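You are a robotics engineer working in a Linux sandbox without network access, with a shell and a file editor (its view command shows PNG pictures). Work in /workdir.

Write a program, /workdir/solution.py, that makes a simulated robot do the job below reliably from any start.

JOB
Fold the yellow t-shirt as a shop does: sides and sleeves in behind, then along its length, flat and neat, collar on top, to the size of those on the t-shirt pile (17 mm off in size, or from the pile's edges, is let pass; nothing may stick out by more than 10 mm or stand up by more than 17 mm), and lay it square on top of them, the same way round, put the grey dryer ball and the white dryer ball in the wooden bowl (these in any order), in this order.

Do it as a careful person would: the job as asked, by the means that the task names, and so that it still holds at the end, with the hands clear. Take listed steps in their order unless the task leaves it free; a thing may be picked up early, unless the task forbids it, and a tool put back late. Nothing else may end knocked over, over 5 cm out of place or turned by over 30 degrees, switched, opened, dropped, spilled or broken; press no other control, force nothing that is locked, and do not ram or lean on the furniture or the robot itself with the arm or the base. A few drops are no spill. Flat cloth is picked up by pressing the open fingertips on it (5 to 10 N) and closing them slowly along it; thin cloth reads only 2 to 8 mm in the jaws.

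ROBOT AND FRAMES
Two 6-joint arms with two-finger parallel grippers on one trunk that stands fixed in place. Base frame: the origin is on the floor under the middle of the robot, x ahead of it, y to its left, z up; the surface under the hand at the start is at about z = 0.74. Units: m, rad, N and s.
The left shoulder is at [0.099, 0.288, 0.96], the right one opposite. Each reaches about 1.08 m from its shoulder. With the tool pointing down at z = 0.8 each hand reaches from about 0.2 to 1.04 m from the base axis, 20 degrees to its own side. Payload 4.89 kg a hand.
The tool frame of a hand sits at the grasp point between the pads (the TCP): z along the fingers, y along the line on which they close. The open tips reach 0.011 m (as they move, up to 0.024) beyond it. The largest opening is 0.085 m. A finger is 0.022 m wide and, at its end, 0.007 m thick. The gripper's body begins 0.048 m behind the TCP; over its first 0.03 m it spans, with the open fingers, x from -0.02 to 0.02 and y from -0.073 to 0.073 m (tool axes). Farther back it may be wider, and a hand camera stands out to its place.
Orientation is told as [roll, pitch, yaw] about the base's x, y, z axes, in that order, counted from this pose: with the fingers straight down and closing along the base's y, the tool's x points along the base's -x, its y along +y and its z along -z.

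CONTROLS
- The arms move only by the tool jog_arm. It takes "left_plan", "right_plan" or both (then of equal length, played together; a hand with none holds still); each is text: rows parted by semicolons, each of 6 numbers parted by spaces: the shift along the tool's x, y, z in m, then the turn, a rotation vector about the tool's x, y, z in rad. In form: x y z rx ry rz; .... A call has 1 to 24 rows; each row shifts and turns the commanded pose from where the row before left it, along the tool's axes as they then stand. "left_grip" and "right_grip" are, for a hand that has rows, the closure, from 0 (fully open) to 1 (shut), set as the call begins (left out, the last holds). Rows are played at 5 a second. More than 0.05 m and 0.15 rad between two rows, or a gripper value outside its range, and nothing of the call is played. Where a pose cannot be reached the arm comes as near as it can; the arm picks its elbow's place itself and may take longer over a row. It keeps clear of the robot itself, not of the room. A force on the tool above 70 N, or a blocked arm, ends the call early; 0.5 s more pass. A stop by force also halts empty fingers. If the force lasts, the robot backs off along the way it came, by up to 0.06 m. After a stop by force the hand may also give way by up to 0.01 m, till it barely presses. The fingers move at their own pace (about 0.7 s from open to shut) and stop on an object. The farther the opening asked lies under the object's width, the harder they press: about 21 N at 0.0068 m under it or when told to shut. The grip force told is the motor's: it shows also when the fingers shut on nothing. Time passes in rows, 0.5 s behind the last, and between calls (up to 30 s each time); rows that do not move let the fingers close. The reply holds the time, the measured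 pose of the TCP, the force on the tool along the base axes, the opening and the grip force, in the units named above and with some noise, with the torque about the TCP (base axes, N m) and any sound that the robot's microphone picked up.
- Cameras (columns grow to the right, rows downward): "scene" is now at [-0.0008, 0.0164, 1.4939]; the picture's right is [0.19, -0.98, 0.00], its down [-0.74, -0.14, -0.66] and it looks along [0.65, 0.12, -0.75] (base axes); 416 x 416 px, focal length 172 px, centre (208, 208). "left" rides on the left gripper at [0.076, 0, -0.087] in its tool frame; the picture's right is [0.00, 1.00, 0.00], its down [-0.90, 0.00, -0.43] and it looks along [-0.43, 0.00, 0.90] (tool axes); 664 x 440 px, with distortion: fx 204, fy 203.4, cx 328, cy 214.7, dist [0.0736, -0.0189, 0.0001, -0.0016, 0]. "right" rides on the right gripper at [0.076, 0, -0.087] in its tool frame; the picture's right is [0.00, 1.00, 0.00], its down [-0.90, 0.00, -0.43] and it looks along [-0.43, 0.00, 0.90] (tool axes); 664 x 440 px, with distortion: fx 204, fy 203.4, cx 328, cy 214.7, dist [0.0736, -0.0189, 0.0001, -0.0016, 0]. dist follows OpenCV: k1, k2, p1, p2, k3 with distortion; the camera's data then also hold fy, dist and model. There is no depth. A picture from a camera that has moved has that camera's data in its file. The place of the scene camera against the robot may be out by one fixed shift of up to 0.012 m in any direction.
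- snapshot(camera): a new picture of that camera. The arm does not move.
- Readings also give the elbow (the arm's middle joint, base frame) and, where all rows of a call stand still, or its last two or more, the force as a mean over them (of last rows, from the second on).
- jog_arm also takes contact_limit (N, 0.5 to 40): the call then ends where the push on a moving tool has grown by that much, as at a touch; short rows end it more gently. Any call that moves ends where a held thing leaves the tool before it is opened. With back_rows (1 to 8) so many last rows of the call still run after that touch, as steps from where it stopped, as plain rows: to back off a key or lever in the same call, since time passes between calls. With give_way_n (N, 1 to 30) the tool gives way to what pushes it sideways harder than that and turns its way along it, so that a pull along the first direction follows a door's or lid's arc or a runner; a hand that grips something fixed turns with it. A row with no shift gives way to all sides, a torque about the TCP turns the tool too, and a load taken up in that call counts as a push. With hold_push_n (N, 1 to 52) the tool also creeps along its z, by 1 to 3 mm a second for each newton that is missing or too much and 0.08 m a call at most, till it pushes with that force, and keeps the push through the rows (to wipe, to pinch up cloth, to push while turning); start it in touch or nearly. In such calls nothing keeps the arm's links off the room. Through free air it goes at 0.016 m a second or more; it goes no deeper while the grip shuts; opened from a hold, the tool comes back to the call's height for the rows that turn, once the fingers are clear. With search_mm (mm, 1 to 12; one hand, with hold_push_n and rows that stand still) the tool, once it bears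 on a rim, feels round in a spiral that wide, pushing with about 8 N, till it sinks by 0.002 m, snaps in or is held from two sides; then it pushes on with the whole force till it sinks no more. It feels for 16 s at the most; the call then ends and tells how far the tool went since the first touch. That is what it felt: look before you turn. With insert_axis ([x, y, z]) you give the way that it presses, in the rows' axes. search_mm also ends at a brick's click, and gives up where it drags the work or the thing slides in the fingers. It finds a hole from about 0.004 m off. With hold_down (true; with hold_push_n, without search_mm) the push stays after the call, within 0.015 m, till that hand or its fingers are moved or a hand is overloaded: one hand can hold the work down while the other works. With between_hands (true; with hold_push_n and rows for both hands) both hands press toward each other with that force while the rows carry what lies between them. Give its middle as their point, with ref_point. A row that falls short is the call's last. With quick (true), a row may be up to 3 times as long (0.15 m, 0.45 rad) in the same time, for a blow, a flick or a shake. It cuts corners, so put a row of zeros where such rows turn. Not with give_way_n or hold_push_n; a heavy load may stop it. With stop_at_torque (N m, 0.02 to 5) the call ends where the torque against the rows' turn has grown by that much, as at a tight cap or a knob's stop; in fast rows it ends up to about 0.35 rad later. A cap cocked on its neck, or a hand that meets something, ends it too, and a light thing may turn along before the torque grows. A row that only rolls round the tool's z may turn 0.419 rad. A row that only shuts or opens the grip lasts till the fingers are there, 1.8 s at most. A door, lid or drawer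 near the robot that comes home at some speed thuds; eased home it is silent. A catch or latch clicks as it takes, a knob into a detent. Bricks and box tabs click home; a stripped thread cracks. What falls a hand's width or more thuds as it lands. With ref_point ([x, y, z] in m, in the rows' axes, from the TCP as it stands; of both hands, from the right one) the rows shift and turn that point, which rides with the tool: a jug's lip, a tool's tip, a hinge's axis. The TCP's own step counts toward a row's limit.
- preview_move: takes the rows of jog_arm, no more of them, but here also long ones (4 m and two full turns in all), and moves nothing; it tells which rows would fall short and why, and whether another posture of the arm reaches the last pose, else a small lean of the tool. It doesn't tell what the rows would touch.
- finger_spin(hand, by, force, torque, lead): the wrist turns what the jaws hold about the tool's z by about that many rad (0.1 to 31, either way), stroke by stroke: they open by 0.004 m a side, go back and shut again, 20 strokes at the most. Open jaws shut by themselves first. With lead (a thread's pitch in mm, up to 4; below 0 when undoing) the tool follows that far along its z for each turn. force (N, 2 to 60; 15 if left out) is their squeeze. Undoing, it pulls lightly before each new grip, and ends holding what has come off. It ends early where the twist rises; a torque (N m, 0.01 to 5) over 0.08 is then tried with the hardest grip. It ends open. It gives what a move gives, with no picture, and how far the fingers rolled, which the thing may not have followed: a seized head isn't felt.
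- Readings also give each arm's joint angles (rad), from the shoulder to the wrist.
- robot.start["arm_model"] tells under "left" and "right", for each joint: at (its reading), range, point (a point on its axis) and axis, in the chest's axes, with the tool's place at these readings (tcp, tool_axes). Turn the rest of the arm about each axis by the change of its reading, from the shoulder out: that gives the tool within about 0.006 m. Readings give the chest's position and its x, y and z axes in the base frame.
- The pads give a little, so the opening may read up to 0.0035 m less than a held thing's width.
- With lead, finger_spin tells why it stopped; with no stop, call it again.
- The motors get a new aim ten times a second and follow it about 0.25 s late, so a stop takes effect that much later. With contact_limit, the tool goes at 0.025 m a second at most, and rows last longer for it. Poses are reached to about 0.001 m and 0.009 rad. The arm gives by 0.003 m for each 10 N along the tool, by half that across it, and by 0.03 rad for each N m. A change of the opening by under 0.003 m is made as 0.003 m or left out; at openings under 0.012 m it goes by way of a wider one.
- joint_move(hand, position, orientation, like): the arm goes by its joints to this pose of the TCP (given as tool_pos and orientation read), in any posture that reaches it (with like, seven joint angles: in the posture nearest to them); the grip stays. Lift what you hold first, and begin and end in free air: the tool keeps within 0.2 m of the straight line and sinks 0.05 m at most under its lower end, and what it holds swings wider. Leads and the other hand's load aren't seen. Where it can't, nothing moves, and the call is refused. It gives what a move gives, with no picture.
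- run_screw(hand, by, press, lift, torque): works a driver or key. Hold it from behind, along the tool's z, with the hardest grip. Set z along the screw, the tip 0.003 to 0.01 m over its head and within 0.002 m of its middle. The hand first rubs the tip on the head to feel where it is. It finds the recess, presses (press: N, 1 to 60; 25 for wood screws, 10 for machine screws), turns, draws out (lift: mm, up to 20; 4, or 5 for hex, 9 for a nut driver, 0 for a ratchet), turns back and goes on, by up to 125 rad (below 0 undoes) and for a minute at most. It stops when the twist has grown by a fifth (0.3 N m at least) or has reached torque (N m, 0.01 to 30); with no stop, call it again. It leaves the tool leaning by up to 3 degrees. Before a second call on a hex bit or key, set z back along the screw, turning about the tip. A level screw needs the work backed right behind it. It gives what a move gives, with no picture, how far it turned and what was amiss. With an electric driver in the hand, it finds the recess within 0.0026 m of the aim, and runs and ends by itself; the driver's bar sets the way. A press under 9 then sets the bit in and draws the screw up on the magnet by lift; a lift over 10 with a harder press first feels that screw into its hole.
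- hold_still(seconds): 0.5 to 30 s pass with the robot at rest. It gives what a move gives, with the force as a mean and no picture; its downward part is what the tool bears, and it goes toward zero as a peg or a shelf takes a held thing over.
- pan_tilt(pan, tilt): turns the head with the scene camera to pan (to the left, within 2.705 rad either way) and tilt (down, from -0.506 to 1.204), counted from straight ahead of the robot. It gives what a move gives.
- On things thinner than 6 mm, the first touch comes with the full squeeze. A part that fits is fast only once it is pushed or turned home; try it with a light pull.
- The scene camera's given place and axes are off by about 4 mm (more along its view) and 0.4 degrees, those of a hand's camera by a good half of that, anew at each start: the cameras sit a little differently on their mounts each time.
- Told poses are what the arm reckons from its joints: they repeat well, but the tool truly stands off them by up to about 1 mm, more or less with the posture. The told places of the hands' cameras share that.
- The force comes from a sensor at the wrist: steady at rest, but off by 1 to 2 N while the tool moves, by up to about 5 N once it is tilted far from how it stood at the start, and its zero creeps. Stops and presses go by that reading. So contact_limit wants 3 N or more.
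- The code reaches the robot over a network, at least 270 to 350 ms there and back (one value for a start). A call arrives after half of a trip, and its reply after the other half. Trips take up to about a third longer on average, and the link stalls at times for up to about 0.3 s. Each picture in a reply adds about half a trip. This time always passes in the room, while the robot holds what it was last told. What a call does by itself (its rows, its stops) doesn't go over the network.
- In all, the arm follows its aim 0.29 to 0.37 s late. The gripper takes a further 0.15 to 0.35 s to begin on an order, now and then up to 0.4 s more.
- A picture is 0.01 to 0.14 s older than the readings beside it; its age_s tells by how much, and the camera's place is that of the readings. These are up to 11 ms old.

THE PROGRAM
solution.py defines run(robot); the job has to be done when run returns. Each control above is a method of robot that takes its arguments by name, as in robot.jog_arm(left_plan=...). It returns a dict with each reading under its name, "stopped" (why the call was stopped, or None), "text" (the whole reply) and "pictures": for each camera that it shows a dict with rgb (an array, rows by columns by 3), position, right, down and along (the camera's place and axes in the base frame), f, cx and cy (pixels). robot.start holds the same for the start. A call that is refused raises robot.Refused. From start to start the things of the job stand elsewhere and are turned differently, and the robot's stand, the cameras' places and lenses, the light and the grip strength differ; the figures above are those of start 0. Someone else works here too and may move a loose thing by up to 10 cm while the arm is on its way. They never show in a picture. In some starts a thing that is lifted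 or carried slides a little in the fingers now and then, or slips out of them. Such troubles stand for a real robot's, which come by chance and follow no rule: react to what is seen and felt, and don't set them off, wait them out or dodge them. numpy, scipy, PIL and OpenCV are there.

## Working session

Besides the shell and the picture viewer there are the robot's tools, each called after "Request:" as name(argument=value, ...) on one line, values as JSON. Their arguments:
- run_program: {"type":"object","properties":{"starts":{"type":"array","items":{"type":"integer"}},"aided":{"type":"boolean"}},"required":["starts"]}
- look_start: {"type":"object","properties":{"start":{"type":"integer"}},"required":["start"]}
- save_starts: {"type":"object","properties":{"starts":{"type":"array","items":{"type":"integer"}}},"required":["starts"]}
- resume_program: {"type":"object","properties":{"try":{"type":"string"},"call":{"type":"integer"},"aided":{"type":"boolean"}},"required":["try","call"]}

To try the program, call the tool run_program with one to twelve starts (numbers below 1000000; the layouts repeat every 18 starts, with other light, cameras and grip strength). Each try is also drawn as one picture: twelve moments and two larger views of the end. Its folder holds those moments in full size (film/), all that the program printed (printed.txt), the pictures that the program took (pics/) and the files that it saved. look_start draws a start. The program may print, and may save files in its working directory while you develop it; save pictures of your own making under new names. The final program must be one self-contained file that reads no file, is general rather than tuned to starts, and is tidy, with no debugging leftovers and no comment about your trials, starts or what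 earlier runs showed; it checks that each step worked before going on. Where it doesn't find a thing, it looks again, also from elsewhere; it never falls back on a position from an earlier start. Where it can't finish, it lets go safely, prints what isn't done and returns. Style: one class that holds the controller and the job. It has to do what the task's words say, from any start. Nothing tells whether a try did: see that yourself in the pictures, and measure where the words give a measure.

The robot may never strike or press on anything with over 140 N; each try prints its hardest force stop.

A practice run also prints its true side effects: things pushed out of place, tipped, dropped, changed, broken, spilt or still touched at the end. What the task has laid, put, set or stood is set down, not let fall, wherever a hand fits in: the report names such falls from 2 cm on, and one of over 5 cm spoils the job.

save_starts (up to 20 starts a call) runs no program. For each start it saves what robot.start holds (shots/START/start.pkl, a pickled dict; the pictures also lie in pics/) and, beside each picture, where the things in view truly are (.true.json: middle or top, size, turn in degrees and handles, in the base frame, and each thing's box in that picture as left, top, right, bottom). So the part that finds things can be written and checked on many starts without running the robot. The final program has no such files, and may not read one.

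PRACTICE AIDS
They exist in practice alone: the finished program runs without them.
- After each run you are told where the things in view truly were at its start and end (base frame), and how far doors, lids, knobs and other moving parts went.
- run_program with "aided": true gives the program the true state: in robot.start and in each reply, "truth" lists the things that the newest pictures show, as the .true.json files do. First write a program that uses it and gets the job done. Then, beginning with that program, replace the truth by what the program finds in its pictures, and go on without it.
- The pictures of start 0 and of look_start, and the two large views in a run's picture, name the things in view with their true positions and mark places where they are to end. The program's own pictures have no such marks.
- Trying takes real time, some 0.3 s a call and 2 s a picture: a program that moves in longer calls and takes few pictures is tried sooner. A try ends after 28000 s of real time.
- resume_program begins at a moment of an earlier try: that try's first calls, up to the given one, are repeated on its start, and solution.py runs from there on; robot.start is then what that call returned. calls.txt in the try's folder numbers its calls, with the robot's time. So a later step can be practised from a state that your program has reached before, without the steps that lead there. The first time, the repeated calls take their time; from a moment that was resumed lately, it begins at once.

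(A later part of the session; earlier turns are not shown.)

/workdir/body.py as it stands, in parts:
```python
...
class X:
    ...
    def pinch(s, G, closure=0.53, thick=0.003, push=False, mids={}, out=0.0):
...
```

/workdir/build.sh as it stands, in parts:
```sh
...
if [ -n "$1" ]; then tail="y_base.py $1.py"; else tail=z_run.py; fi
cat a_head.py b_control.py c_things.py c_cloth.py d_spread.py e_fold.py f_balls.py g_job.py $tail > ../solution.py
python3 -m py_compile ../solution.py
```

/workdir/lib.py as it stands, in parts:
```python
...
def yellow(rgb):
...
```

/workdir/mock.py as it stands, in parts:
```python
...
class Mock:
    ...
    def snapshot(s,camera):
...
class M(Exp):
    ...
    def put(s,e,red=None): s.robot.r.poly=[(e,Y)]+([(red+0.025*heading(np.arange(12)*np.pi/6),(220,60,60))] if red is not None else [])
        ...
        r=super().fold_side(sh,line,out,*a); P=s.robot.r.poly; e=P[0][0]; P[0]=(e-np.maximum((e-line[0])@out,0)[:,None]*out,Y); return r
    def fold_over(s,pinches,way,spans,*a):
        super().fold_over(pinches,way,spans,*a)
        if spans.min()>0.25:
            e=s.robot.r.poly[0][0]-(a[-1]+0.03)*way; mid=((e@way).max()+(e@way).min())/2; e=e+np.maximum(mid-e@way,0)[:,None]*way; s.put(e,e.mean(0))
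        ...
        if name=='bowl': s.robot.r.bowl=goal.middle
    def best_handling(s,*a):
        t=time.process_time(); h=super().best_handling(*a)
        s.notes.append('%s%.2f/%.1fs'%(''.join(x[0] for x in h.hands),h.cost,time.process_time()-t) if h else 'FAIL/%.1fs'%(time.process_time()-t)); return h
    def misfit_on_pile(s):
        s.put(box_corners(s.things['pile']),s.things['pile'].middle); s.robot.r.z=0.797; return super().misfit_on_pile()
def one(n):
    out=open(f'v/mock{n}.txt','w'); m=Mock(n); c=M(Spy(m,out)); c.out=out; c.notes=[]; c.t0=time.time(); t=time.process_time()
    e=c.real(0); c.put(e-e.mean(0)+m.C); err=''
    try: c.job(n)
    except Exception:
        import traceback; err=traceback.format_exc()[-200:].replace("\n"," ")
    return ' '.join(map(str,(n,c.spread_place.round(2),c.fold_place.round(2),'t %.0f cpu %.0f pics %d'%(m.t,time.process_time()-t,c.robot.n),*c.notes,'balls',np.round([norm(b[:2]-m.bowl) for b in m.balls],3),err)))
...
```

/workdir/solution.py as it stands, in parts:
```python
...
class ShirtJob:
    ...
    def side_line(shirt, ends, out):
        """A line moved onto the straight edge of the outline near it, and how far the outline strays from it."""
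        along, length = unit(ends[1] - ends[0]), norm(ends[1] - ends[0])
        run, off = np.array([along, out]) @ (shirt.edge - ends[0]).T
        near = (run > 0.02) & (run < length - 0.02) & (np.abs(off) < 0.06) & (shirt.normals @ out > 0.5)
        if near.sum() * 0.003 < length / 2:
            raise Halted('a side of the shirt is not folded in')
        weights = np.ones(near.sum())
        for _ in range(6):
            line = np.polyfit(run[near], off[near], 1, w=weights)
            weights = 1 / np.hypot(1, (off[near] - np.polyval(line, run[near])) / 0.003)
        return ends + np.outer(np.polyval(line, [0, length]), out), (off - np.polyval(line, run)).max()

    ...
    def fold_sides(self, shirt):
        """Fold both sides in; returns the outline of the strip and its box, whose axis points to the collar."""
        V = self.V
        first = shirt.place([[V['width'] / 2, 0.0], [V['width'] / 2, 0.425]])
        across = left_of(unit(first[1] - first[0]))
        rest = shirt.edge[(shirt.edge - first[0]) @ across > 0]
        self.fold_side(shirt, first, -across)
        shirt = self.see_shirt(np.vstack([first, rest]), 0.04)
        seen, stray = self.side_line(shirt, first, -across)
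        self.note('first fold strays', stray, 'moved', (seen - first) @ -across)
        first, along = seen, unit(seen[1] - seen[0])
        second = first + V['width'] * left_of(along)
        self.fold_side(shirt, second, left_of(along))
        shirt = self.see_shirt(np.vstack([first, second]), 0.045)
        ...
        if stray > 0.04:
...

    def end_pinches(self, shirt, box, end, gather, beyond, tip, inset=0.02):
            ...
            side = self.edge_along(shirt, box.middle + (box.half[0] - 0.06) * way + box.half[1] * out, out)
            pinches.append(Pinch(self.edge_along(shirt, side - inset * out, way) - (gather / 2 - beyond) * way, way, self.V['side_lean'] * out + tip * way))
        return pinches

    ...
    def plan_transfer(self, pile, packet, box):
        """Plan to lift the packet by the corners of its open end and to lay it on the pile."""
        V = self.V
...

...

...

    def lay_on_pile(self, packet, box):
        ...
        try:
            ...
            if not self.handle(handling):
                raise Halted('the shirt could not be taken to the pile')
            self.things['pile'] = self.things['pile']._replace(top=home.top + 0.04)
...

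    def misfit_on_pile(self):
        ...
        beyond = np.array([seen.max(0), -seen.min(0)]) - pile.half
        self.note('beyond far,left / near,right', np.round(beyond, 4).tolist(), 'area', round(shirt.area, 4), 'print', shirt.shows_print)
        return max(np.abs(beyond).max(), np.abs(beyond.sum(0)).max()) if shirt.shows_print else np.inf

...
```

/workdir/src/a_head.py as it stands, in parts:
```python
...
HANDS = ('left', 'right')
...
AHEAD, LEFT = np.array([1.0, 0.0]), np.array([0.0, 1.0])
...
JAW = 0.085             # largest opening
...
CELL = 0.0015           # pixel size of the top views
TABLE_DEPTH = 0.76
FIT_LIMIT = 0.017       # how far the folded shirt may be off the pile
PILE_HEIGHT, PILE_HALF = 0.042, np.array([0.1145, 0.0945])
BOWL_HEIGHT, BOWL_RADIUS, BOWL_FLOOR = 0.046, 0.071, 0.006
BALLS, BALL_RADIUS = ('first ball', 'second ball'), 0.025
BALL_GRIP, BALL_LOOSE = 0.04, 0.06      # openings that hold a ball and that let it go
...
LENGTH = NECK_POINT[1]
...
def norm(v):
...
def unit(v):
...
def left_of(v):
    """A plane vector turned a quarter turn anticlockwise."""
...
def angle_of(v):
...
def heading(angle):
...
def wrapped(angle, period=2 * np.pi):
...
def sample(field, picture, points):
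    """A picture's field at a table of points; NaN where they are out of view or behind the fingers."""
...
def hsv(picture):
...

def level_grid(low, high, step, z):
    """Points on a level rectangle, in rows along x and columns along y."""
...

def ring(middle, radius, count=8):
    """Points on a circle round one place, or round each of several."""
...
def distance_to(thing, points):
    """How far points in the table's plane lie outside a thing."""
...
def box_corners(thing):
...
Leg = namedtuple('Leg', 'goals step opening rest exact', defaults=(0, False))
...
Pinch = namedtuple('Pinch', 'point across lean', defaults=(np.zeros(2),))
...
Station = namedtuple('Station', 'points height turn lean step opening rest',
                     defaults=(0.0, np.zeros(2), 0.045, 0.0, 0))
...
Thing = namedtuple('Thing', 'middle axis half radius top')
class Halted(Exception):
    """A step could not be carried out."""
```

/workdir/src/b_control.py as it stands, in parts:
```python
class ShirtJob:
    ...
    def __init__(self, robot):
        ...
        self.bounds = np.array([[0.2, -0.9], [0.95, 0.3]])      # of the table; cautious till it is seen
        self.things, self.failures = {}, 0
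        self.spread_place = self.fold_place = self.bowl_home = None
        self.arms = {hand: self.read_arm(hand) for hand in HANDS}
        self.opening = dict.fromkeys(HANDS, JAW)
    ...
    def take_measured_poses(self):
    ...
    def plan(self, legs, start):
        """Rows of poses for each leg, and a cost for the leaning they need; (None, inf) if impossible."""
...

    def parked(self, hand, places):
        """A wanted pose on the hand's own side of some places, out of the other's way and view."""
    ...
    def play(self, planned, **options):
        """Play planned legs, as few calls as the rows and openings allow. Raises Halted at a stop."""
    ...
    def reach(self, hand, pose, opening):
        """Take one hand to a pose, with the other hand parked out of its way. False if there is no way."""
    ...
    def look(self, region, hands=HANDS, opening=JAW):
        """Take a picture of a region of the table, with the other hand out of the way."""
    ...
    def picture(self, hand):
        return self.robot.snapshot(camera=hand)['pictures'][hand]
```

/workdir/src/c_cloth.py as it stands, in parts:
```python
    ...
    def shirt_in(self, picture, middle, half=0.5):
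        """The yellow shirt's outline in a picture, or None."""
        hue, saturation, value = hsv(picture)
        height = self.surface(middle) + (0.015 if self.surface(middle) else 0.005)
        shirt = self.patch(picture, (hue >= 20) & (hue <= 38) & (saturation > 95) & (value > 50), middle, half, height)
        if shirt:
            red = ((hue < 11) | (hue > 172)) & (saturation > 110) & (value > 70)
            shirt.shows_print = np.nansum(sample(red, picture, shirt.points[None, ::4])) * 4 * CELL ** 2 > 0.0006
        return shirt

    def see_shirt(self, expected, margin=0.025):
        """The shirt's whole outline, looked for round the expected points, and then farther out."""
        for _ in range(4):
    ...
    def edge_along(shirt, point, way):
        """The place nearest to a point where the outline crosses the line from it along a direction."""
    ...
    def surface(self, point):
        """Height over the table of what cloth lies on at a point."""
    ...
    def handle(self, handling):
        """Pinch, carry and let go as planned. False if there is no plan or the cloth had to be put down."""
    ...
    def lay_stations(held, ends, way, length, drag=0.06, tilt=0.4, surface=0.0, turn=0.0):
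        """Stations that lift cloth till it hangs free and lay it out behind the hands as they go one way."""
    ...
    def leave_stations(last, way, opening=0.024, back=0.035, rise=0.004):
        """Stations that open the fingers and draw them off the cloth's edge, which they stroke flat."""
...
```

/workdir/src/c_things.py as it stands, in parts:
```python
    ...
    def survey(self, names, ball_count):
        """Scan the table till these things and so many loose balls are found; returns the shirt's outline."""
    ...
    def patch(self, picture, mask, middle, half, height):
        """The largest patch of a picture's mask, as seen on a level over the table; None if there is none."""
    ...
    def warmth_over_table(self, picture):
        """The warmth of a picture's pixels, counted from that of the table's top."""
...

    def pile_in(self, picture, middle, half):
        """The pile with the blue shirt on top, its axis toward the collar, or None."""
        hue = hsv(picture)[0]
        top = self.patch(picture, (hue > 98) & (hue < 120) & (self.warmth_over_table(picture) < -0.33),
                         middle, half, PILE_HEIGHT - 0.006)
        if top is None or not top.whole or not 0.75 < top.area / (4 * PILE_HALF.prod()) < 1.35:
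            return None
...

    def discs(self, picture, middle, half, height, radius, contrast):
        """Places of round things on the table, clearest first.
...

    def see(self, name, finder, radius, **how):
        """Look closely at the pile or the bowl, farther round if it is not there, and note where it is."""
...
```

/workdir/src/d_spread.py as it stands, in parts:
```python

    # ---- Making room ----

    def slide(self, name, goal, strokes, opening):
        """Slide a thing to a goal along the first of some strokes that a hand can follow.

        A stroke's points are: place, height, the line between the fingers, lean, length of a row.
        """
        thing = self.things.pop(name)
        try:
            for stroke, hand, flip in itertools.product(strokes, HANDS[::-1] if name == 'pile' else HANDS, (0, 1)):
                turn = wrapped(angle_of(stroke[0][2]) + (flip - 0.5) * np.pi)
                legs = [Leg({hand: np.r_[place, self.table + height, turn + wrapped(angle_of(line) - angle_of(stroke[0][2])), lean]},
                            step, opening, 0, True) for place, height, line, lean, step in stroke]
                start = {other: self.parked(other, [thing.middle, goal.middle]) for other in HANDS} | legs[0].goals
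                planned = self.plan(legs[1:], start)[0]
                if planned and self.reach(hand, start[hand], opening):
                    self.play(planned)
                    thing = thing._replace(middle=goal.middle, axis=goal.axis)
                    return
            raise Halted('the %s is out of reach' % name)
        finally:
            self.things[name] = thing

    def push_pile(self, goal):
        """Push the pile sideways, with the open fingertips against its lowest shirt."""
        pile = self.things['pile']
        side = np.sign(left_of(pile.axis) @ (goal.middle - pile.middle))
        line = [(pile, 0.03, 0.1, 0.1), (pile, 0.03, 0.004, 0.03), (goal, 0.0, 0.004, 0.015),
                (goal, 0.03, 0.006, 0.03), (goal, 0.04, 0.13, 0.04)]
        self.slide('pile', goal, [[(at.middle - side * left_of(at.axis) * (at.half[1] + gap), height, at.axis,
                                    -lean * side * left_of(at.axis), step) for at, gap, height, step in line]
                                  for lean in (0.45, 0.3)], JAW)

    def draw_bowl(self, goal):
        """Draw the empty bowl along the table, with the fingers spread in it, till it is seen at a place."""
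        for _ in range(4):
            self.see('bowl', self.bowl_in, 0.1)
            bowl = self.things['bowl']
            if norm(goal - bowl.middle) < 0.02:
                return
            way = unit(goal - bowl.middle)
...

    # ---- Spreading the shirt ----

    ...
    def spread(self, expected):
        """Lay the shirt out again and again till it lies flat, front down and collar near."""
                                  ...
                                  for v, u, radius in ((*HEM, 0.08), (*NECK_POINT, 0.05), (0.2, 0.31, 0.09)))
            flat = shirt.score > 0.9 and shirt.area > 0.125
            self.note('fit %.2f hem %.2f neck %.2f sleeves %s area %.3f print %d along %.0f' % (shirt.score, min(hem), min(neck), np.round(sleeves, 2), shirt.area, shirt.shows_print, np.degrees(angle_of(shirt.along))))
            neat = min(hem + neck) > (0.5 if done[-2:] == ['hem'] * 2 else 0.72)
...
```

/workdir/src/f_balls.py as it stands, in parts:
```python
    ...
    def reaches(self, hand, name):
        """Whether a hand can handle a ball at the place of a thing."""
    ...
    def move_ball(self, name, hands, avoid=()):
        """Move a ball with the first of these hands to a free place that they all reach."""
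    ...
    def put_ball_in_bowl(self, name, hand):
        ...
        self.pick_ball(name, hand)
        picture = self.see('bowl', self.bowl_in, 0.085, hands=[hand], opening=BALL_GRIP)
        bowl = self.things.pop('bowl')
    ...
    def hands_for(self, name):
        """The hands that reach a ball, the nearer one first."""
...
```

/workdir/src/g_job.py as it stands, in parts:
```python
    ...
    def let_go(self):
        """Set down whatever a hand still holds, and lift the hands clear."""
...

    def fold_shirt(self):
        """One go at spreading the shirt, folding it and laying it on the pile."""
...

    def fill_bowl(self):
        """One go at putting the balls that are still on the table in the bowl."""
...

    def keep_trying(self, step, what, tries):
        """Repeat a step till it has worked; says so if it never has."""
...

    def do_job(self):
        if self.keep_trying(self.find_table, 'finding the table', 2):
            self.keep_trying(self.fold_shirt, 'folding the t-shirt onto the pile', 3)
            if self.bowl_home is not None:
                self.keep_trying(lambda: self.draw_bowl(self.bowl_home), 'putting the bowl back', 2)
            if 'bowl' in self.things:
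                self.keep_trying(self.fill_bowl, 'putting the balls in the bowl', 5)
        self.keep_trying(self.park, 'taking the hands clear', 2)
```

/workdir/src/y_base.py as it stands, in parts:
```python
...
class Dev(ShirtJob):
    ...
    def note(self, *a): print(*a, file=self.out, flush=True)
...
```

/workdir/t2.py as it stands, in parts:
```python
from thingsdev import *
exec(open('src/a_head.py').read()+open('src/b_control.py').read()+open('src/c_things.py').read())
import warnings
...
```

```bash
cd /workdir; cat > src/e_fold.py <<'E'

    # ---- Folding ----

    def demand(self, measure, limit, complaint):
        """Halt if a measure of the shirt is over its limit, which eases from one go to the next."""
        if measure > limit + self.slack:
            raise Halted(complaint)

    @staticmethod
    def side_line(shirt, ends, out):
        """A line moved onto the straight edge of the outline near it, and how far the outline strays from it."""
        along, length = unit(ends[1] - ends[0]), norm(ends[1] - ends[0])
        run, off = np.array([along, out]) @ (shirt.edge - ends[0]).T
        near = (run > 0.02) & (run < length - 0.02) & (np.abs(off) < 0.06) & (shirt.normals @ out > 0.5)
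        if near.sum() * 0.003 < length / 2:
            raise Halted('a side of the shirt is not straight')
        weights = np.ones(near.sum())
        for _ in range(6):
            line = np.polyfit(run[near], off[near], 1, w=weights)
            weights = 1 / np.hypot(1, (off[near] - np.polyval(line, run[near])) / 0.003)
        return ends + np.outer(np.polyval(line, [0, length]), out), (off - np.polyval(line, run)).max()

    def box_of(self, shirt, axis):
        """The box that a folded shirt lies in, given its axis roughly, and how far its outline strays beyond the sides."""
        axes = np.array([axis, left_of(axis)])
        low, high = np.percentile(shirt.edge @ axes.T, [1, 99], axis=0)
        line = np.array([[low[0], (low[1] + high[1]) / 2], [high[0], (low[1] + high[1]) / 2]]) @ axes
        sides, strays = zip(*[self.side_line(shirt, line + PILE_HALF[1] * out, out) for out in (axes[1], -axes[1])])
        line, half = np.mean(sides, 0), np.array([high[0] - low[0], norm(sides[0] - sides[1]).mean()]) / 2
        self.note('box', (2 * half).round(4), 'widths', norm(sides[0] - sides[1]).round(4), 'stray', round(max(strays), 4))
        return Thing(line.mean(0), unit(line[1] - line[0]), half, 0.0, self.table), max(strays)

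    @staticmethod
    def arc_stations(held, way, spans, landing, bulge, tilt):
        """Stations that take pinched cloth over one way, each pinch by its span, in a gable that bulges toward an arc."""
        return [Station(held + np.outer(share * spans, way),
                        landing + spans * ((1 - bulge) * min(share, 1 - share) + bulge * np.sqrt(share * (1 - share))),
                        lean=share * tilt * way, step=0.035) for share in (0.1, 0.3, 0.5, 0.7, 0.9, 1.0)]

    def fold_side(self, shirt, line, out):
        """Fold a side in over a line from hem to collar, by its sleeve and as near to its hem as a hand reaches."""
        along, gather = unit(line[1] - line[0]), 0.03
        hem, sleeve = self.edge_along(shirt, line[0] + 0.04 * out, -along), line[0] + 0.325 * along + 0.1 * out

        def options():
            for rank, inset in enumerate((0.02, 0.045, 0.07, 0.095)):
                edge = np.array([self.edge_along(shirt, point, out) for point in (hem + inset * along, sleeve)])
                held = edge - (gather / 2 - 0.004) * out
                stations = self.arc_stations(held, -out, 2 * (held - line[0]) @ out - gather, np.array([0.007, 0.012]), 0.4, self.V['tilt'])
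                yield 1.5 * rank, [Pinch(point, out) for point in held], stations + self.leave_stations(stations[-1], -out, 0.024, 0.045)

        if not self.handle(self.best_handling(options(), gather)):
            raise Halted('a side of the shirt could not be folded in')

    def fold_sides(self, shirt):
        """Fold both sides in; returns the outline of the strip and its box, whose axis points to the collar."""
        first = shirt.place([[STRIP_WIDTH / 2, 0.0], [STRIP_WIDTH / 2, 0.425]])
        across = left_of(unit(first[1] - first[0]))
        rest = shirt.edge[(shirt.edge - first[0]) @ across > 0]
        self.fold_side(shirt, first, -across)
        shirt = self.see_shirt(np.vstack([first, rest]), 0.04)
        self.note('first moved', ((self.side_line(shirt, first, -across)[0] - first) @ -across).round(4))
        first, stray = self.side_line(shirt, first, -across)
        self.demand(stray, 0.015, 'the first side is not folded in neatly')
        along = unit(first[1] - first[0])
        second = first + STRIP_WIDTH * left_of(along)
        self.fold_side(shirt, second, left_of(along))
        strip = self.see_shirt(np.vstack([first, second]), 0.045)
        box, stray = self.box_of(strip, along)
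        self.demand(max(stray, abs(2 * box.half[1] - STRIP_WIDTH - 0.005), LENGTH - 0.015 - 2 * box.half[0]), 0.015,
                    'the sides are not folded in neatly')
        return strip, box

    def end_pinches(self, shirt, box, gather, tip):
        """Pinches that straddle, at its corners, the end of a folded shirt to which its box's axis points."""
        pinches = []
        for out in np.outer([1, -1], left_of(box.axis)):
            side = self.edge_along(shirt, box.middle + (box.half[0] - 0.06) * box.axis + box.half[1] * out, out)
            point = self.edge_along(shirt, side - 0.02 * out, box.axis) - (gather / 2 - 0.004) * box.axis
            pinches.append(Pinch(point, box.axis, self.V['side_lean'] * out + tip * box.axis))
        return pinches

    def fold_across(self, strip, box):
        """Draw the strip nearer by its shoulders and fold these over onto the hem.

        Returns the outline of the packet and its box, whose axis points to the collar.
        """
        V = self.V
        gather, way = 0.045, -box.axis
        pinches = self.end_pinches(strip, box, gather, 0.04)
        held = np.array([pinch.point for pinch in pinches])
        spans = 2 * (box.middle - held) @ way - gather + V['over2']
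        pull = np.clip(box.middle[0] + box.half[0] - 0.82, 0.02, 0.18)
        stations = [Station(held - share * pull * way, height, step=0.03) for share, height in ((0.2, 0.035), (1.0, 0.04))]
        stations += self.arc_stations(held - pull * way, way, spans, 0.015, V['bulge2'], V['tilt2'])
        if not self.handle(self.best_handling([(0, pinches, stations + self.leave_stations(stations[-1], way, 0.024, 0.06))], gather)):
            raise Halted('the shirt could not be folded across')
        half = box._replace(middle=box.middle + way * (box.half[0] / 2 - pull - 0.03), half=box.half * [0.5, 1])
        packet = self.see_shirt(box_corners(half), 0.045)
        box, stray = self.box_of(packet, way)
        self.demand(max(stray, abs(2 * box.half[0] - PACKET[0]) - 0.01, self.collar_misfit(packet, box) - 0.012), 0.012,
                    'the shirt is not folded across neatly')
        return packet, box

    def collar_misfit(self, packet, box):
        """How far the top layer of a packet falls short of the open end or lies to one side, told by the print on it."""
        if packet.print is None:
            return np.inf
        along, across = np.array([box.axis, left_of(box.axis)]) @ (packet.print - box.middle)
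        self.note('print to end %.4f aside %.4f' % (box.half[0] - along, across))
        return max(box.half[0] - along - PRINT_TO_NECK, abs(across) - 0.008)

    # ---- Laying the shirt on the pile ----

    def plan_transfer(self, pile, packet, box):
        """Plan to lift the packet by the corners of its open end and to lay it on the pile."""
        V = self.V
        gather = 0.055
        pinches = self.end_pinches(packet, box, gather, 0.08)
        held = np.array([pinch.point for pinch in pinches])
        own = (held - box.middle) @ np.array([box.axis, left_of(box.axis)]).T - [0.016, 0]
        stations = self.lay_stations(held, pile.middle + own @ [pile.axis, left_of(pile.axis)], pile.axis, 0.2, V['drag'], V['tilt3'], PILE_HEIGHT)
        stations[:2] = Station(held - 0.02 * box.axis, 0.05), Station(held - 0.12 * box.axis, 0.2)
        stations[2] = stations[2]._replace(points=(stations[1].points + stations[3].points) / 2)
        stations[5] = stations[5]._replace(height=PILE_HEIGHT + 0.012)
        stations = [station._replace(step=step) for station, step in zip(stations, (0.03, 0.04, 0.04, 0.04, 0.03, 0.02))]
        actual, self.things['pile'] = self.things['pile'], pile
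        handling = self.best_handling([(0, pinches, stations + self.leave_stations(stations[-1], pile.axis, 0.04, 0.07))], gather)
        self.things['pile'] = actual
        return handling

    def lay_on_pile(self, packet, box):
        """Lay the packet on the pile. A pile that only one hand can reach is slid nearer first."""
        self.see('pile', 0.17)
        handling = self.plan_transfer(self.things['pile'], packet, box)
        if handling is None:
            self.slide('pile', self.pile_at(box.middle[1] - 2 * PILE_HALF[1] - 0.045))
            handling = self.plan_transfer(self.things['pile'], packet, box)
        if not self.handle(handling):
            raise Halted('the shirt could not be taken to the pile')

    def highest_on_pile(self, picture):
        """How far the cloth on the pile rises at most, by matching its grain with that in a picture from a little aside."""
        pile, hand = self.things['pile'], picture['hand']
        aside = (self.aim[hand] + np.r_[step * self.frame[hand][1][:, 1], 0, 0, 0] for step in (0.09, -0.09))
        if not any(self.reach(hand, pose, JAW) for pose in aside):
            raise Halted('no camera can be brought over the pile')
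        pictures = picture, self.picture(hand)
        grains = [grain(picture) * cv2.erode(np.uint8(yellow(picture)), np.ones((7, 7), np.uint8)) for picture in pictures]
        grid = level_grid(0.006 - PILE_HALF, PILE_HALF - 0.006, CELL, 0)[..., :2] @ [pile.axis, left_of(pile.axis)] + pile.middle
        match = []
        for millimetres in range(70):
            points = np.dstack([grid, np.full(grid.shape[:2], self.table + PILE_HEIGHT + millimetres / 1000)])
            first, second = (np.nan_to_num(sample(field, picture, points)) for field, picture in zip(grains, pictures))
            match.append(cv2.GaussianBlur(first * second, (0, 0), 0.007 / CELL))
        return cv2.medianBlur(np.uint8(np.argmax(match, 0) * (np.max(match, 0) > 0.2)), 7).max() / 1000

    def check_on_pile(self):
        """Halt unless the shirt lies on the pile, true to its size and edges, collar on top and flat."""
        pile = self.things['pile']
        shirt = self.see_shirt(box_corners(pile), 0.05)
        box, stray = self.box_of(shirt, pile.axis)
        seen = (shirt.edge - pile.middle) @ np.array([pile.axis, left_of(pile.axis)]).T
        beyond = np.array([seen.max(0), -seen.min(0)]) - PACKET / 2
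        self.note('beyond far,left / near,right', np.round(beyond, 4).tolist(), 'size', beyond.sum(0).round(4))
        if self.patch(shirt.picture, self.blue(shirt.picture), pile.middle, 0.3, PILE_HEIGHT):
            raise Halted('the shirt does not cover the pile')
        self.demand(np.abs([*beyond, beyond.sum(0)]).max(), 0.011, 'the shirt is not true to the pile')
        self.demand(max(stray, self.collar_misfit(shirt, box)), 0.006, 'something sticks out of the folded shirt')
        self.demand(self.highest_on_pile(shirt.picture), SHIRT_HEIGHT + 0.016, 'the folded shirt is not flat')
E
python3 - <<'E'
def sub(f,a,b):
    t=open('src/'+f).read(); assert t.count(a)>=1,(f,a); open('src/'+f,'w').write(t.replace(a,b))
sub('a_head.py',"FIT_LIMIT = 0.017       # how far the folded shirt may be off the pile\nPILE_HEIGHT, PILE_HALF = 0.042, np.array([0.1145, 0.0945])\n",
"SHIRT_HEIGHT, PILE_HEIGHT, PILE_HALF = 0.021, 0.042, np.array([0.1145, 0.0945])\nPACKET = np.array([0.223, 0.184])       # length and width of a folded shirt\nSTRIP_WIDTH = 0.171     # between the lines over which the sides are folded\nPRINT_TO_NECK = 0.165   # from the middle of the shirt's print to its neck points\n")
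sub('a_head.py','''def level_grid(''','''def yellow(picture):
    hue, saturation, value = hsv(picture)
    return (hue >= 20) & (hue <= 38) & (saturation > 95) & (value > 50)


def grain(picture):
    """A picture's fine texture, brought to the same strength everywhere."""
    level = np.log(picture['rgb'].mean(2, dtype=np.float32) + 5)
    fine = cv2.GaussianBlur(level, (0, 0), 0.7) - cv2.GaussianBlur(level, (0, 0), 1.8)
    return fine / np.sqrt(cv2.GaussianBlur(fine ** 2, (0, 0), 2) + 1e-6)


def level_grid(''')
sub('b_control.py',"        self.things, self.failures = {}, 0\n        self.spread_place = self.fold_place = self.bowl_home = None\n",
"        self.things, self.homes, self.work_zones = {}, {}, []\n        self.spread_place = self.fold_place = None\n        self.failures, self.slack = 0, 0.0\n")
sub('b_control.py',"return self.robot.snapshot(camera=hand)['pictures'][hand]","return dict(self.robot.snapshot(camera=hand)['pictures'][hand], hand=hand)")
sub('c_cloth.py','''        hue, saturation, value = hsv(picture)
        height = self.surface(middle) + (0.015 if self.surface(middle) else 0.005)
        shirt = self.patch(picture, (hue >= 20) & (hue <= 38) & (saturation > 95) & (value > 50), middle, half, height)
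        if shirt:
            red = ((hue < 11) | (hue > 172)) & (saturation > 110) & (value > 70)
            shirt.shows_print = np.nansum(sample(red, picture, shirt.points[None, ::4])) * 4 * CELL ** 2 > 0.0006
        return shirt
''','''        height = self.surface(middle) + (0.015 if self.surface(middle) else 0.005)
        shirt = self.patch(picture, yellow(picture), middle, half, height)
        if shirt:
            hue, saturation, value = hsv(picture)
            points = shirt.points[::4]
            red = sample(((hue < 11) | (hue > 172)) & (saturation > 110) & (value > 70), picture, points[None])[0] > 0.5
            shirt.print = points[red, :2].mean(0) if red.sum() * 4 * CELL ** 2 > 0.0006 else None
        return shirt
''')
sub('c_cloth.py','''"""The yellow shirt's outline in a picture, or None."""''','''"""The yellow shirt's outline in a picture, with the middle of its red print if that shows; or None."""''')
sub('d_spread.py',"shirt.area, shirt.shows_print,","shirt.area, front_up,")
sub('d_spread.py',"            flat = shirt.score > 0.9 and shirt.area > 0.125\n","            flat, front_up = shirt.score > 0.9 and shirt.area > 0.125, shirt.print is not None\n")
sub('d_spread.py',"shirt.shows_print","front_up")
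sub('c_things.py','''        hue = hsv(picture)[0]
        top = self.patch(picture, (hue > 98) & (hue < 120) & (self.warmth_over_table(picture) < -0.33),
                         middle, half, PILE_HEIGHT - 0.006)
''','''        top = self.patch(picture, self.blue(picture), middle, half, PILE_HEIGHT - 0.006)
''')
sub('c_things.py','''    def pile_in(self''','''    def blue(self, picture):
        hue = hsv(picture)[0]
        return (hue > 98) & (hue < 120) & (self.warmth_over_table(picture) < -0.33)

    def pile_in(self''')
sub('c_things.py','''    def discs(self''','''    def laden_pile_in(self, picture, middle, half):
        """The pile as the folded yellow shirt on it shows it, or None."""
        pile, shirt = self.things['pile'], self.shirt_in(picture, middle, half)
        if shirt is None or not shirt.whole or abs(shirt.area / PACKET.prod() - 1) > 0.2 or distance_to(pile, shirt.middle) > 0:
            return None
        box = self.box_of(shirt, pile.axis)[0]
        return pile._replace(middle=box.middle, axis=box.axis)

    def discs(self''')
t=open('src/c_things.py').read()
t=t[:t.index("    def see(self")]+'''    def see(self, name, radius, **how):
        """Look closely at the pile or the bowl, farther round if it is not there, and note where it is."""
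        middle = self.things[name].middle
        for around in (radius, radius + 0.12):
            picture = self.look(ring(middle, around), **how)
            for finder in (self.pile_in, self.laden_pile_in) if name == 'pile' else (self.bowl_in,):
                thing = finder(picture, middle, around + 0.1)
                if thing:
                    self.things[name] = thing
                    return picture
        raise Halted('the %s is not where it was' % name)
'''
open('src/c_things.py','w').write(t)
sub('f_balls.py',"self.see('bowl', self.bowl_in, 0.085,","self.see('bowl', 0.085,")
t=open('src/d_spread.py').read()
t='''
    # ---- Making room ----

    def pile_at(self, y):
        return self.things['pile']._replace(middle=np.array([self.things['pile'].middle[0], y]), axis=AHEAD)

    def strokes(self, name, goal):
        """Ways to slide a thing to a goal, and the fingers' opening for them.

        The pile is pushed sideways at its lowest shirt; the empty bowl is drawn with the fingers spread in it.
        A stroke's points are: place, height, the line between the fingers, lean, length of a row.
        """
        thing = self.things[name]
        if name == 'pile':
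            side = np.sign(left_of(thing.axis) @ (goal.middle - thing.middle))
            line = [(thing, 0.03, 0.1, 0.1), (thing, 0.03, 0.004, 0.03), (goal, 0.0, 0.004, 0.015),
                    (goal, 0.03, 0.006, 0.03), (goal, 0.04, 0.13, 0.04)]
            return [[(at.middle - side * left_of(at.axis) * (at.half[1] + gap), height, at.axis, -lean * side * left_of(at.axis), step)
                     for at, gap, height, step in line] for lean in (0.45, 0.3)], JAW
        way, outward = unit(goal.middle - thing.middle), unit(goal.middle - self.arms['left'].base[:2])
        line = [(thing.middle, 0.12, 0.1), (thing.middle, 0.016, 0.03), (goal.middle + 0.016 * way, 0.016, 0.015),
                (goal.middle, 0.016, 0.02), (goal.middle, 0.12, 0.04)]
        return [[(place, height, way, -lean * outward, step) for place, height, step in line] for lean in (0, 0.2)], BALL_LOOSE

    def stroke(self, name, goal):
        """Slide a thing toward a goal along the first of its strokes that a hand can follow."""
        strokes, opening = self.strokes(name, goal)
        thing = self.things.pop(name)
        try:
            for stroke, hand, flip in itertools.product(strokes, HANDS[::-1] if name == 'pile' else HANDS, (0, 1)):
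                first = angle_of(stroke[0][2])
                turn = wrapped(first + (flip - 0.5) * np.pi)
                legs = [Leg({hand: np.r_[place, self.table + height, turn + wrapped(angle_of(line) - first), lean]}, step, opening, 0, True)
                        for place, height, line, lean, step in stroke]
                start = {other: self.parked(other, [thing.middle, goal.middle]) for other in HANDS} | legs[0].goals
                planned = self.plan(legs[1:], start)[0]
                if planned and self.reach(hand, start[hand], opening):
                    self.play(planned)
                    thing = goal
                    return
            raise Halted('the %s is out of reach' % name)
        finally:
            self.things[name] = thing

    def slide(self, name, goal):
        """Slide the pile or the bowl along the table till it is seen at a goal, and note where it belongs."""
        thing = self.homes.setdefault(name, self.things[name])
        ends = np.array([self.things[name].middle, goal.middle])
        self.clear_of_balls([Thing(ends.mean(0), AHEAD, thing.half + np.abs(ends[1] - ends[0]) / 2, thing.radius + 0.06, self.table)])
        for _ in range(4):
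            with contextlib.suppress(Halted):
                self.see(name, 0.17 if name == 'pile' else 0.1)
            if (np.abs(goal.middle - self.things[name].middle) < [0.035, 0.02]).all():
                return
            self.stroke(name, goal)
        raise Halted('the %s could not be moved' % name)

    def clear_of_balls(self, zones):
        for name in BALLS:
            if name in self.things and min(distance_to(zone, self.things[name].middle) for zone in zones) < BALL_RADIUS:
                self.move_ball(name, self.hands_for(name)[:1], zones + self.work_zones)

    def best_place(self, outline, names=('pile', 'bowl')):
        """Where the near end of a flat shirt of this outline is to lie, clear of these things and well in reach; and its room."""
        (front, right), (_, left) = self.bounds
        near = max(front + 0.01, 0.28)
        places = level_grid((near, right + 0.3), (near + 0.11, left - 0.3), 0.01, 0)[..., :2].reshape(-1, 2)
        points = places[:, None] + np.vstack([outline * [1, share] for share in (1, 0.5, 0)])
        room = np.min([distance_to(self.things[name], points).min(1) for name in names], 0)
        best = np.argmax(8 * np.minimum(room, 0.035) - 0.6 * np.abs(places[:, 1]) - places[:, 0])
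        return places[best], room[best]

    def make_room(self):
        """Choose where to spread and to fold the shirt, and clear these places.

        A bowl or a pile that crowds them out of the reach of both arms is slid aside.
        """
        collar_ahead = self.pattern[::6, ::-1]
        collar_near = [LENGTH, 0] - collar_ahead
        bowl = self.things['bowl']
        if self.best_place(collar_ahead, ['bowl'])[0][1] < -0.2:
            self.slide('bowl', bowl._replace(middle=np.array([bowl.middle[0], self.bounds[1, 1] - 0.13])))
        place, room = self.best_place(collar_near)
        if place[1] > 0.11 or room < 0.01:
            self.slide('pile', self.pile_at(self.best_place(collar_ahead, ['bowl'])[0][1] - 0.35))
        self.spread_place, self.fold_place = self.best_place(collar_ahead)[0] + 0.02 * AHEAD, self.best_place(collar_near)[0]
        self.work_zones = [Thing(place + 0.24 * AHEAD, AHEAD, np.array([0.26, width]), 0.05, self.table)
                           for place, width in ((self.spread_place - 0.02 * AHEAD, 0.23), (self.fold_place, 0.16))]
        self.clear_of_balls(self.work_zones)

'''+t[t.index("    # ---- Spreading the shirt ----"):]
open('src/d_spread.py','w').write(t)
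t=open('src/g_job.py').read()
a=t.index("    def fold_shirt"); b=t.index("    def fill_bowl")
t=t[:a]+'''    def fold_shirt(self, slack):
        """One go at spreading the shirt, folding it and laying it on the pile."""
        self.slack = slack
        shirt = self.survey(['shirt', 'bowl'] + ['pile'] * ('pile' not in self.things), len(BALLS))
        self.make_room()
        self.lay_on_pile(*self.fold_across(*self.fold_sides(self.spread(shirt.edge[::6]))))
        self.slack = min(slack, 0.004)
        self.check_on_pile()

'''+t[b:]
t=t.replace("self.see('bowl', self.bowl_in, 0.1)","self.see('bowl', 0.1)")
a=t.index("    def keep_trying"); b=t.index("    def park")
t=t[:a]+'''    def keep_trying(self, what, step, goes):
        """Repeat a step, with the arguments of one go after another, till it has worked; says so if it never has."""
        for arguments in goes:
            try:
                step(*arguments)
                return True
            except (Halted, self.robot.Refused) as reason:
                print('A go at %s ended early: %s.' % (what, reason))
                self.take_measured_poses()
                self.let_go()
        print('Not done: %s.' % what)
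        return False

'''+t[b:t.index("    def do_job")]+'''    def do_job(self):
        if self.keep_trying('finding the table', self.find_table, [()] * 2):
            self.keep_trying('folding the t-shirt onto the pile', self.fold_shirt, [[slack] for slack in SLACKS])
            for name, home in self.homes.items():
                self.keep_trying('putting the %s back' % name, self.slide, [(name, home)] * 2)
            if 'bowl' in self.things:
                self.things['pile'] = self.things['pile']._replace(top=self.table + PILE_HEIGHT + 2 * SHIRT_HEIGHT)
                self.keep_trying('putting the balls in the bowl', self.fill_bowl, [()] * 5)
        self.keep_trying('taking the hands clear', self.park, [()] * 2)
'''
open('src/g_job.py','w').write(t)
sub('a_head.py',"BOWL_HEIGHT, BOWL_RADIUS","SLACKS = (0.0, 0.001, 0.002, 0.004, 0.01)       # by which the checks of the shirt ease, for each go\nBOWL_HEIGHT, BOWL_RADIUS")
E
cat > src/y_exp.py <<'E'

SLACKS = (0.0,)
class Exp(Dev):
    cap = 420
    def demand(self, measure, limit, complaint):
        self.note('CHECK %.4f / %.4f %s' % (measure, limit, complaint if measure > limit else 'ok'))
        if measure > limit + 0.025: raise Halted(complaint)
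    def best_handling(self, *a):
        h = super().best_handling(*a); self.note('plan', h and (h.hands, round(h.cost, 2))); return h
    def see_shirt(self, *a): self.last_shirt = super().see_shirt(*a); self.note('SEEN'); return self.last_shirt
    def highest_on_pile(self, p): r = super().highest_on_pile(p); self.note('PAIRED'); return r
    def check_on_pile(self):
        super().check_on_pile()
        pile = self.things['pile']; shirt = self.last_shirt; box = self.box_of(shirt, pile.axis)[0]; back = box._replace(axis=-box.axis)
        for kind, inside, op in self.V['pats']:
            pinches = [p._replace(lean=0.15 * unit(p.lean)) for p in self.end_pinches(shirt, back, 2 * inside + 0.008, 0.0)]
            pts = np.array([p.point for p in pinches]); S = lambda d, h, **k: Station(pts + d * pile.axis, PILE_HEIGHT + h, opening=op, **k)
            st = dict(press=[S(0, 0.05), S(0, 0.001, step=0.015, rest=3), S(0, 0.08, step=0.025)],
                      half=[S(0, 0.05), S(0, 0.012, step=0.015, rest=3), S(0, 0.08, step=0.025)],
                      out=[S(0.05, 0.05), S(0.05, 0.022, step=0.02), S(-0.045, 0.022, step=0.015), S(-0.045, 0.08)])[kind]
            h = self.best_handling([(0, pinches, st)], op)
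            if h:
                self.play(h.approach[:-1]); h.carry[0] = ({k: v[-1:] for k, v in h.carry[0][0].items()}, op)
                self.play(h.carry[:2]); self.play(h.carry[2:]); self.note('PAT', kind, inside, op); self.picture('right')
        super().check_on_pile()
    def job(self, start):
        self.V = VARIANTS.get(start, VARIANTS[STARTS[start % 12]]); self.note(self.V)
        self.do_job()
STARTS = [5, 7, 13, 17, 9, 1, 3, 4, 6, 10, 18, 11]
PATS = [[('press', 0.025, 0.0), ('out', 0.025, 0.0)], [('out', 0.025, 0.0), ('press', 0.035, 0.03)], [('press', 0.012, 0.0), ('press', 0.04, 0.0)], [('half', 0.025, 0.0), ('press', 0.025, 0.0)]]
VARIANTS = {s: dict(hem=(0.028, 0.004, 0.015, 0.012, (0.4, -0.2)[i // 2 % 2]), tilt=(0.0, -0.25)[i % 2], over2=0.008, tilt2=(0.0, -0.25)[i // 3 % 2], bulge2=(0.7, 0.4)[(i + i // 2) % 2], side_lean=0.1,
                    tilt3=-0.3, drag=(0.025, 0.05)[i // 6], pats=PATS[(i + i // 4) % 4]) for i, s in enumerate(STARTS)}
E
python3 - <<'E'
t=open('mock.py').read()
a=t.index("    def fold_over(s"); b=t.index("    def best_handling(s")
t=t[:a]+'''    def handle(s,h):
        r=super().handle(h); f=getattr(s,'after',None); s.after=None
        if f and r: f()
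        return r
    def fold_across(s,strip,box):
        def f():
            way=-box.axis; e=s.robot.r.poly[0][0]-(np.clip(box.middle[0]+box.half[0]-0.82,0.02,0.18)+0.03)*way; mid=((e@way).max()+(e@way).min())/2; e=e+np.maximum(mid-e@way,0)[:,None]*way; s.put(e,e.mean(0)-0.05*way)
        s.after=f; return super().fold_across(strip,box)
    def stroke(s,name,goal):
        super().stroke(name,goal); m=s.robot.r; s.notes.append('<%s %.2f>'%(name,goal.middle[1]))
        if name=='bowl': m.bowl=goal.middle
        else:
            if m.z>0.76: m.poly=[(p+goal.middle-m.pile,c) for p,c in m.poly]
            m.pile=goal.middle; m.pa=heading(angle_of(goal.axis)+0.11*(m.z<0.76))
    def lay_on_pile(s,*a):
        super().lay_on_pile(*a); p=s.things['pile']; s.put(box_corners(p),p.middle-0.05*p.axis); s.robot.r.z=0.797
'''+t[b:]
a=t.index("    def misfit_on_pile"); b=t.index("def one(")
t=t[:a]+"    def highest_on_pile(s,p): return 0*super().highest_on_pile(p)\n"+t[b:]
t=t.replace("    try: c.job(n)","    try:\n        with contextlib.redirect_stdout(out): c.job(n)")
open('mock.py','w').write(t)
E
export OMP_NUM_THREADS=1 OPENBLAS_NUM_THREADS=1; ./build.sh y_exp; python3 mock.py "range(18)"; grep -HE "^(HALT|A go|Not done)" v/mock{0..17}.txt
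```

```text
0 [0.33 0.02] [0.31 0.06] t 234 cpu 5 pics 24 l0.01/0.1s lr0.03/0.1s rl0.03/0.7s rl-3.55/0.3s rl0.15/0.1s lr0.02/0.2s rl0.05/0.1s balls [0.027 0.024] 
1 [0.3 0. ] [0.28 0.  ] t 219 cpu 5 pics 23 l0.01/0.1s lr0.03/0.1s rl0.03/0.9s rl-3.57/0.3s rl0.06/0.2s lr0.06/0.1s rl0.05/0.1s balls [0.027 0.024] 
2 [0.47 0.  ] [0.45 0.  ] t 237 cpu 5 pics 24 l0.13/0.1s lr0.03/0.1s rl0.03/0.3s rl-3.57/0.3s lr0.15/0.1s rl0.32/0.2s rl0.05/0.1s balls [0.028 0.024] 
3 [ 0.3  -0.06] [ 0.28 -0.01] t 202 cpu 4 pics 22 l0.01/0.1s lr0.02/0.2s rl0.02/0.4s rl-3.57/0.2s rl0.05/0.2s lr0.07/0.1s rl0.05/0.1s balls [0.027 0.024] 
4 [0.43 0.  ] [0.41 0.  ] t 219 cpu 4 pics 23 l0.06/0.1s lr0.03/0.1s rl0.03/0.3s rl-3.57/0.3s lr0.09/0.1s rl0.21/0.2s rl0.05/0.1s balls [0.028 0.024] 
5 [0.51 0.01] [0.49 0.02] t 299 cpu 5 pics 30 <pile -0.35> l0.16/0.1s lr0.10/0.2s rl0.09/0.3s rl-1.43/0.3s lr0.18/0.1s rl0.52/0.2s rl0.05/0.1s <pile -0.13> balls [0.028 0.023] 
6 [ 0.3  -0.05] [0.28 0.01] t 220 cpu 5 pics 23 l0.01/0.1s lr0.02/0.2s rl0.02/0.4s rl-3.57/0.3s rl0.07/0.2s lr0.05/0.1s rl0.05/0.1s balls [0.028 0.024] 
7 [ 0.3  -0.16] [ 0.28 -0.08] t 179 cpu 5 pics 28 <bowl 0.19> l0.23/0.2s lr0.03/0.1s rl0.02/0.4s rl-3.57/0.2s rl0.02/0.1s lr0.18/0.1s rl0.02/0.1s <bowl 0.04> balls [0.789 0.786] 
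8 [0.39 0.  ] [0.31 0.07] t 203 cpu 4 pics 22 l0.01/0.1s lr0.02/0.2s rl0.02/0.3s rl-3.55/0.3s lr0.16/0.1s lr0.02/0.2s rl0.05/0.1s balls [0.027 0.025] 
9 [ 0.48 -0.04] [0.46 0.  ] t 235 cpu 5 pics 23 l0.15/0.1s lr0.05/0.2s rl0.05/0.3s rl-2.15/0.3s lr0.17/0.1s rl0.29/0.2s rl0.05/0.1s balls [0.027 0.024] 
10 [0.43 0.  ] [0.41 0.  ] t 219 cpu 4 pics 23 l0.07/0.1s lr0.03/0.1s rl0.03/0.3s rl-3.01/0.2s lr0.10/0.1s rl0.20/0.2s rl0.05/0.1s balls [0.028 0.024] 
11 [0.43 0.  ] [0.41 0.  ] t 236 cpu 5 pics 24 l0.06/0.1s lr0.03/0.1s rl0.03/0.3s rl-3.57/0.3s lr0.09/0.1s rl0.21/0.2s rl0.05/0.1s balls [0.027 0.024] 
12 [0.32 0.  ] [0.3 0. ] t 235 cpu 5 pics 24 l0.01/0.1s lr0.03/0.2s rl0.02/0.7s rl-3.57/0.3s rl0.06/0.2s lr0.06/0.1s rl0.05/0.1s balls [0.028 0.024] 
13 [ 0.48 -0.16] [ 0.46 -0.08] t 214 cpu 5 pics 25 <bowl 0.19> r0.43/0.2s lr0.15/0.2s rl0.14/0.8s rl-3.57/0.2s rl0.38/0.1s rl0.85/0.1s rl0.02/0.1s <bowl 0.02> balls [0.025 0.027] 
14 [0.47 0.  ] [0.45 0.  ] t 237 cpu 5 pics 24 l0.13/0.2s lr0.03/0.1s rl0.03/0.3s rl-3.57/0.2s lr0.17/0.1s rl0.32/0.2s rl0.05/0.1s balls [0.027 0.024] 
15 [0.35 0.  ] [0.3  0.06] t 234 cpu 5 pics 24 l0.01/0.1s lr0.03/0.2s rl0.02/0.4s rl-3.57/0.3s rl0.16/0.2s lr0.02/0.2s rl0.05/0.1s balls [0.028 0.024] 
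16 [0.41 0.  ] [0.36 0.06] t 235 cpu 4 pics 24 l0.02/0.1s lr0.03/0.1s rl0.03/0.3s rl-3.39/0.3s lr0.15/0.1s lr0.02/0.2s rl0.05/0.1s balls [0.028 0.024] 
17 [0.57 0.01] [0.55 0.04] t 220 cpu 4 pics 22 l0.39/0.1s lr0.94/0.2s rl0.95/0.3s rl-3.20/0.3s lr0.32/0.1s rl2.39/0.2s rl0.05/0.1s balls [0.027 0.024] 
v/mock0.txt:A go at folding the t-shirt onto the pile ended early: the shirt is not folded across neatly.
v/mock0.txt:Not done: folding the t-shirt onto the pile.
v/mock1.txt:A go at folding the t-shirt onto the pile ended early: the shirt is not folded across neatly.
v/mock1.txt:Not done: folding the t-shirt onto the pile.
v/mock2.txt:A go at folding the t-shirt onto the pile ended early: the shirt is not folded across neatly.
v/mock2.txt:Not done: folding the t-shirt onto the pile.
v/mock3.txt:A go at folding the t-shirt onto the pile ended early: the shirt is not folded across neatly.
v/mock3.txt:Not done: folding the t-shirt onto the pile.
v/mock4.txt:A go at folding the t-shirt onto the pile ended early: the shirt is not folded across neatly.
v/mock4.txt:Not done: folding the t-shirt onto the pile.
v/mock5.txt:A go at folding the t-shirt onto the pile ended early: the shirt is not folded across neatly.
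v/mock5.txt:Not done: folding the t-shirt onto the pile.
v/mock6.txt:A go at folding the t-shirt onto the pile ended early: the shirt is not folded across neatly.
v/mock6.txt:Not done: folding the t-shirt onto the pile.
v/mock7.txt:A go at folding the t-shirt onto the pile ended early: the shirt is not folded across neatly.
v/mock7.txt:Not done: folding the t-shirt onto the pile.
v/mock7.txt:A go at putting the balls in the bowl ended early: the bowl is not where it was.
v/mock7.txt:A go at putting the balls in the bowl ended early: the bowl is not where it was.
v/mock7.txt:A go at putting the balls in the bowl ended early: the bowl is not where it was.
v/mock7.txt:A go at putting the balls in the bowl ended early: the bowl is not where it was.
v/mock7.txt:A go at putting the balls in the bowl ended early: the bowl is not where it was.
v/mock7.txt:Not done: putting the balls in the bowl.
v/mock8.txt:A go at folding the t-shirt onto the pile ended early: the shirt is not folded across neatly.
v/mock8.txt:Not done: folding the t-shirt onto the pile.
v/mock9.txt:A go at folding the t-shirt onto the pile ended early: the shirt is not folded across neatly.
v/mock9.txt:Not done: folding the t-shirt onto the pile.
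v/mock10.txt:A go at folding the t-shirt onto the pile ended early: the shirt is not folded across neatly.
v/mock10.txt:Not done: folding the t-shirt onto the pile.
v/mock11.txt:A go at folding the t-shirt onto the pile ended early: the shirt is not folded across neatly.
v/mock11.txt:Not done: folding the t-shirt onto the pile.
v/mock12.txt:A go at folding the t-shirt onto the pile ended early: the shirt is not folded across neatly.
v/mock12.txt:Not done: folding the t-shirt onto the pile.
v/mock13.txt:A go at folding the t-shirt onto the pile ended early: the shirt is not folded across neatly.
v/mock13.txt:Not done: folding the t-shirt onto the pile.
v/mock14.txt:A go at folding the t-shirt onto the pile ended early: the shirt is not folded across neatly.
v/mock14.txt:Not done: folding the t-shirt onto the pile.
v/mock15.txt:A go at folding the t-shirt onto the pile ended early: the shirt is not folded across neatly.
v/mock15.txt:Not done: folding the t-shirt onto the pile.
v/mock16.txt:A go at folding the t-shirt onto the pile ended early: the shirt is not folded across neatly.
v/mock16.txt:Not done: folding the t-shirt onto the pile.
v/mock17.txt:A go at folding the t-shirt onto the pile ended early: the shirt is not folded across neatly.
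v/mock17.txt:Not done: folding the t-shirt onto the pile.
```

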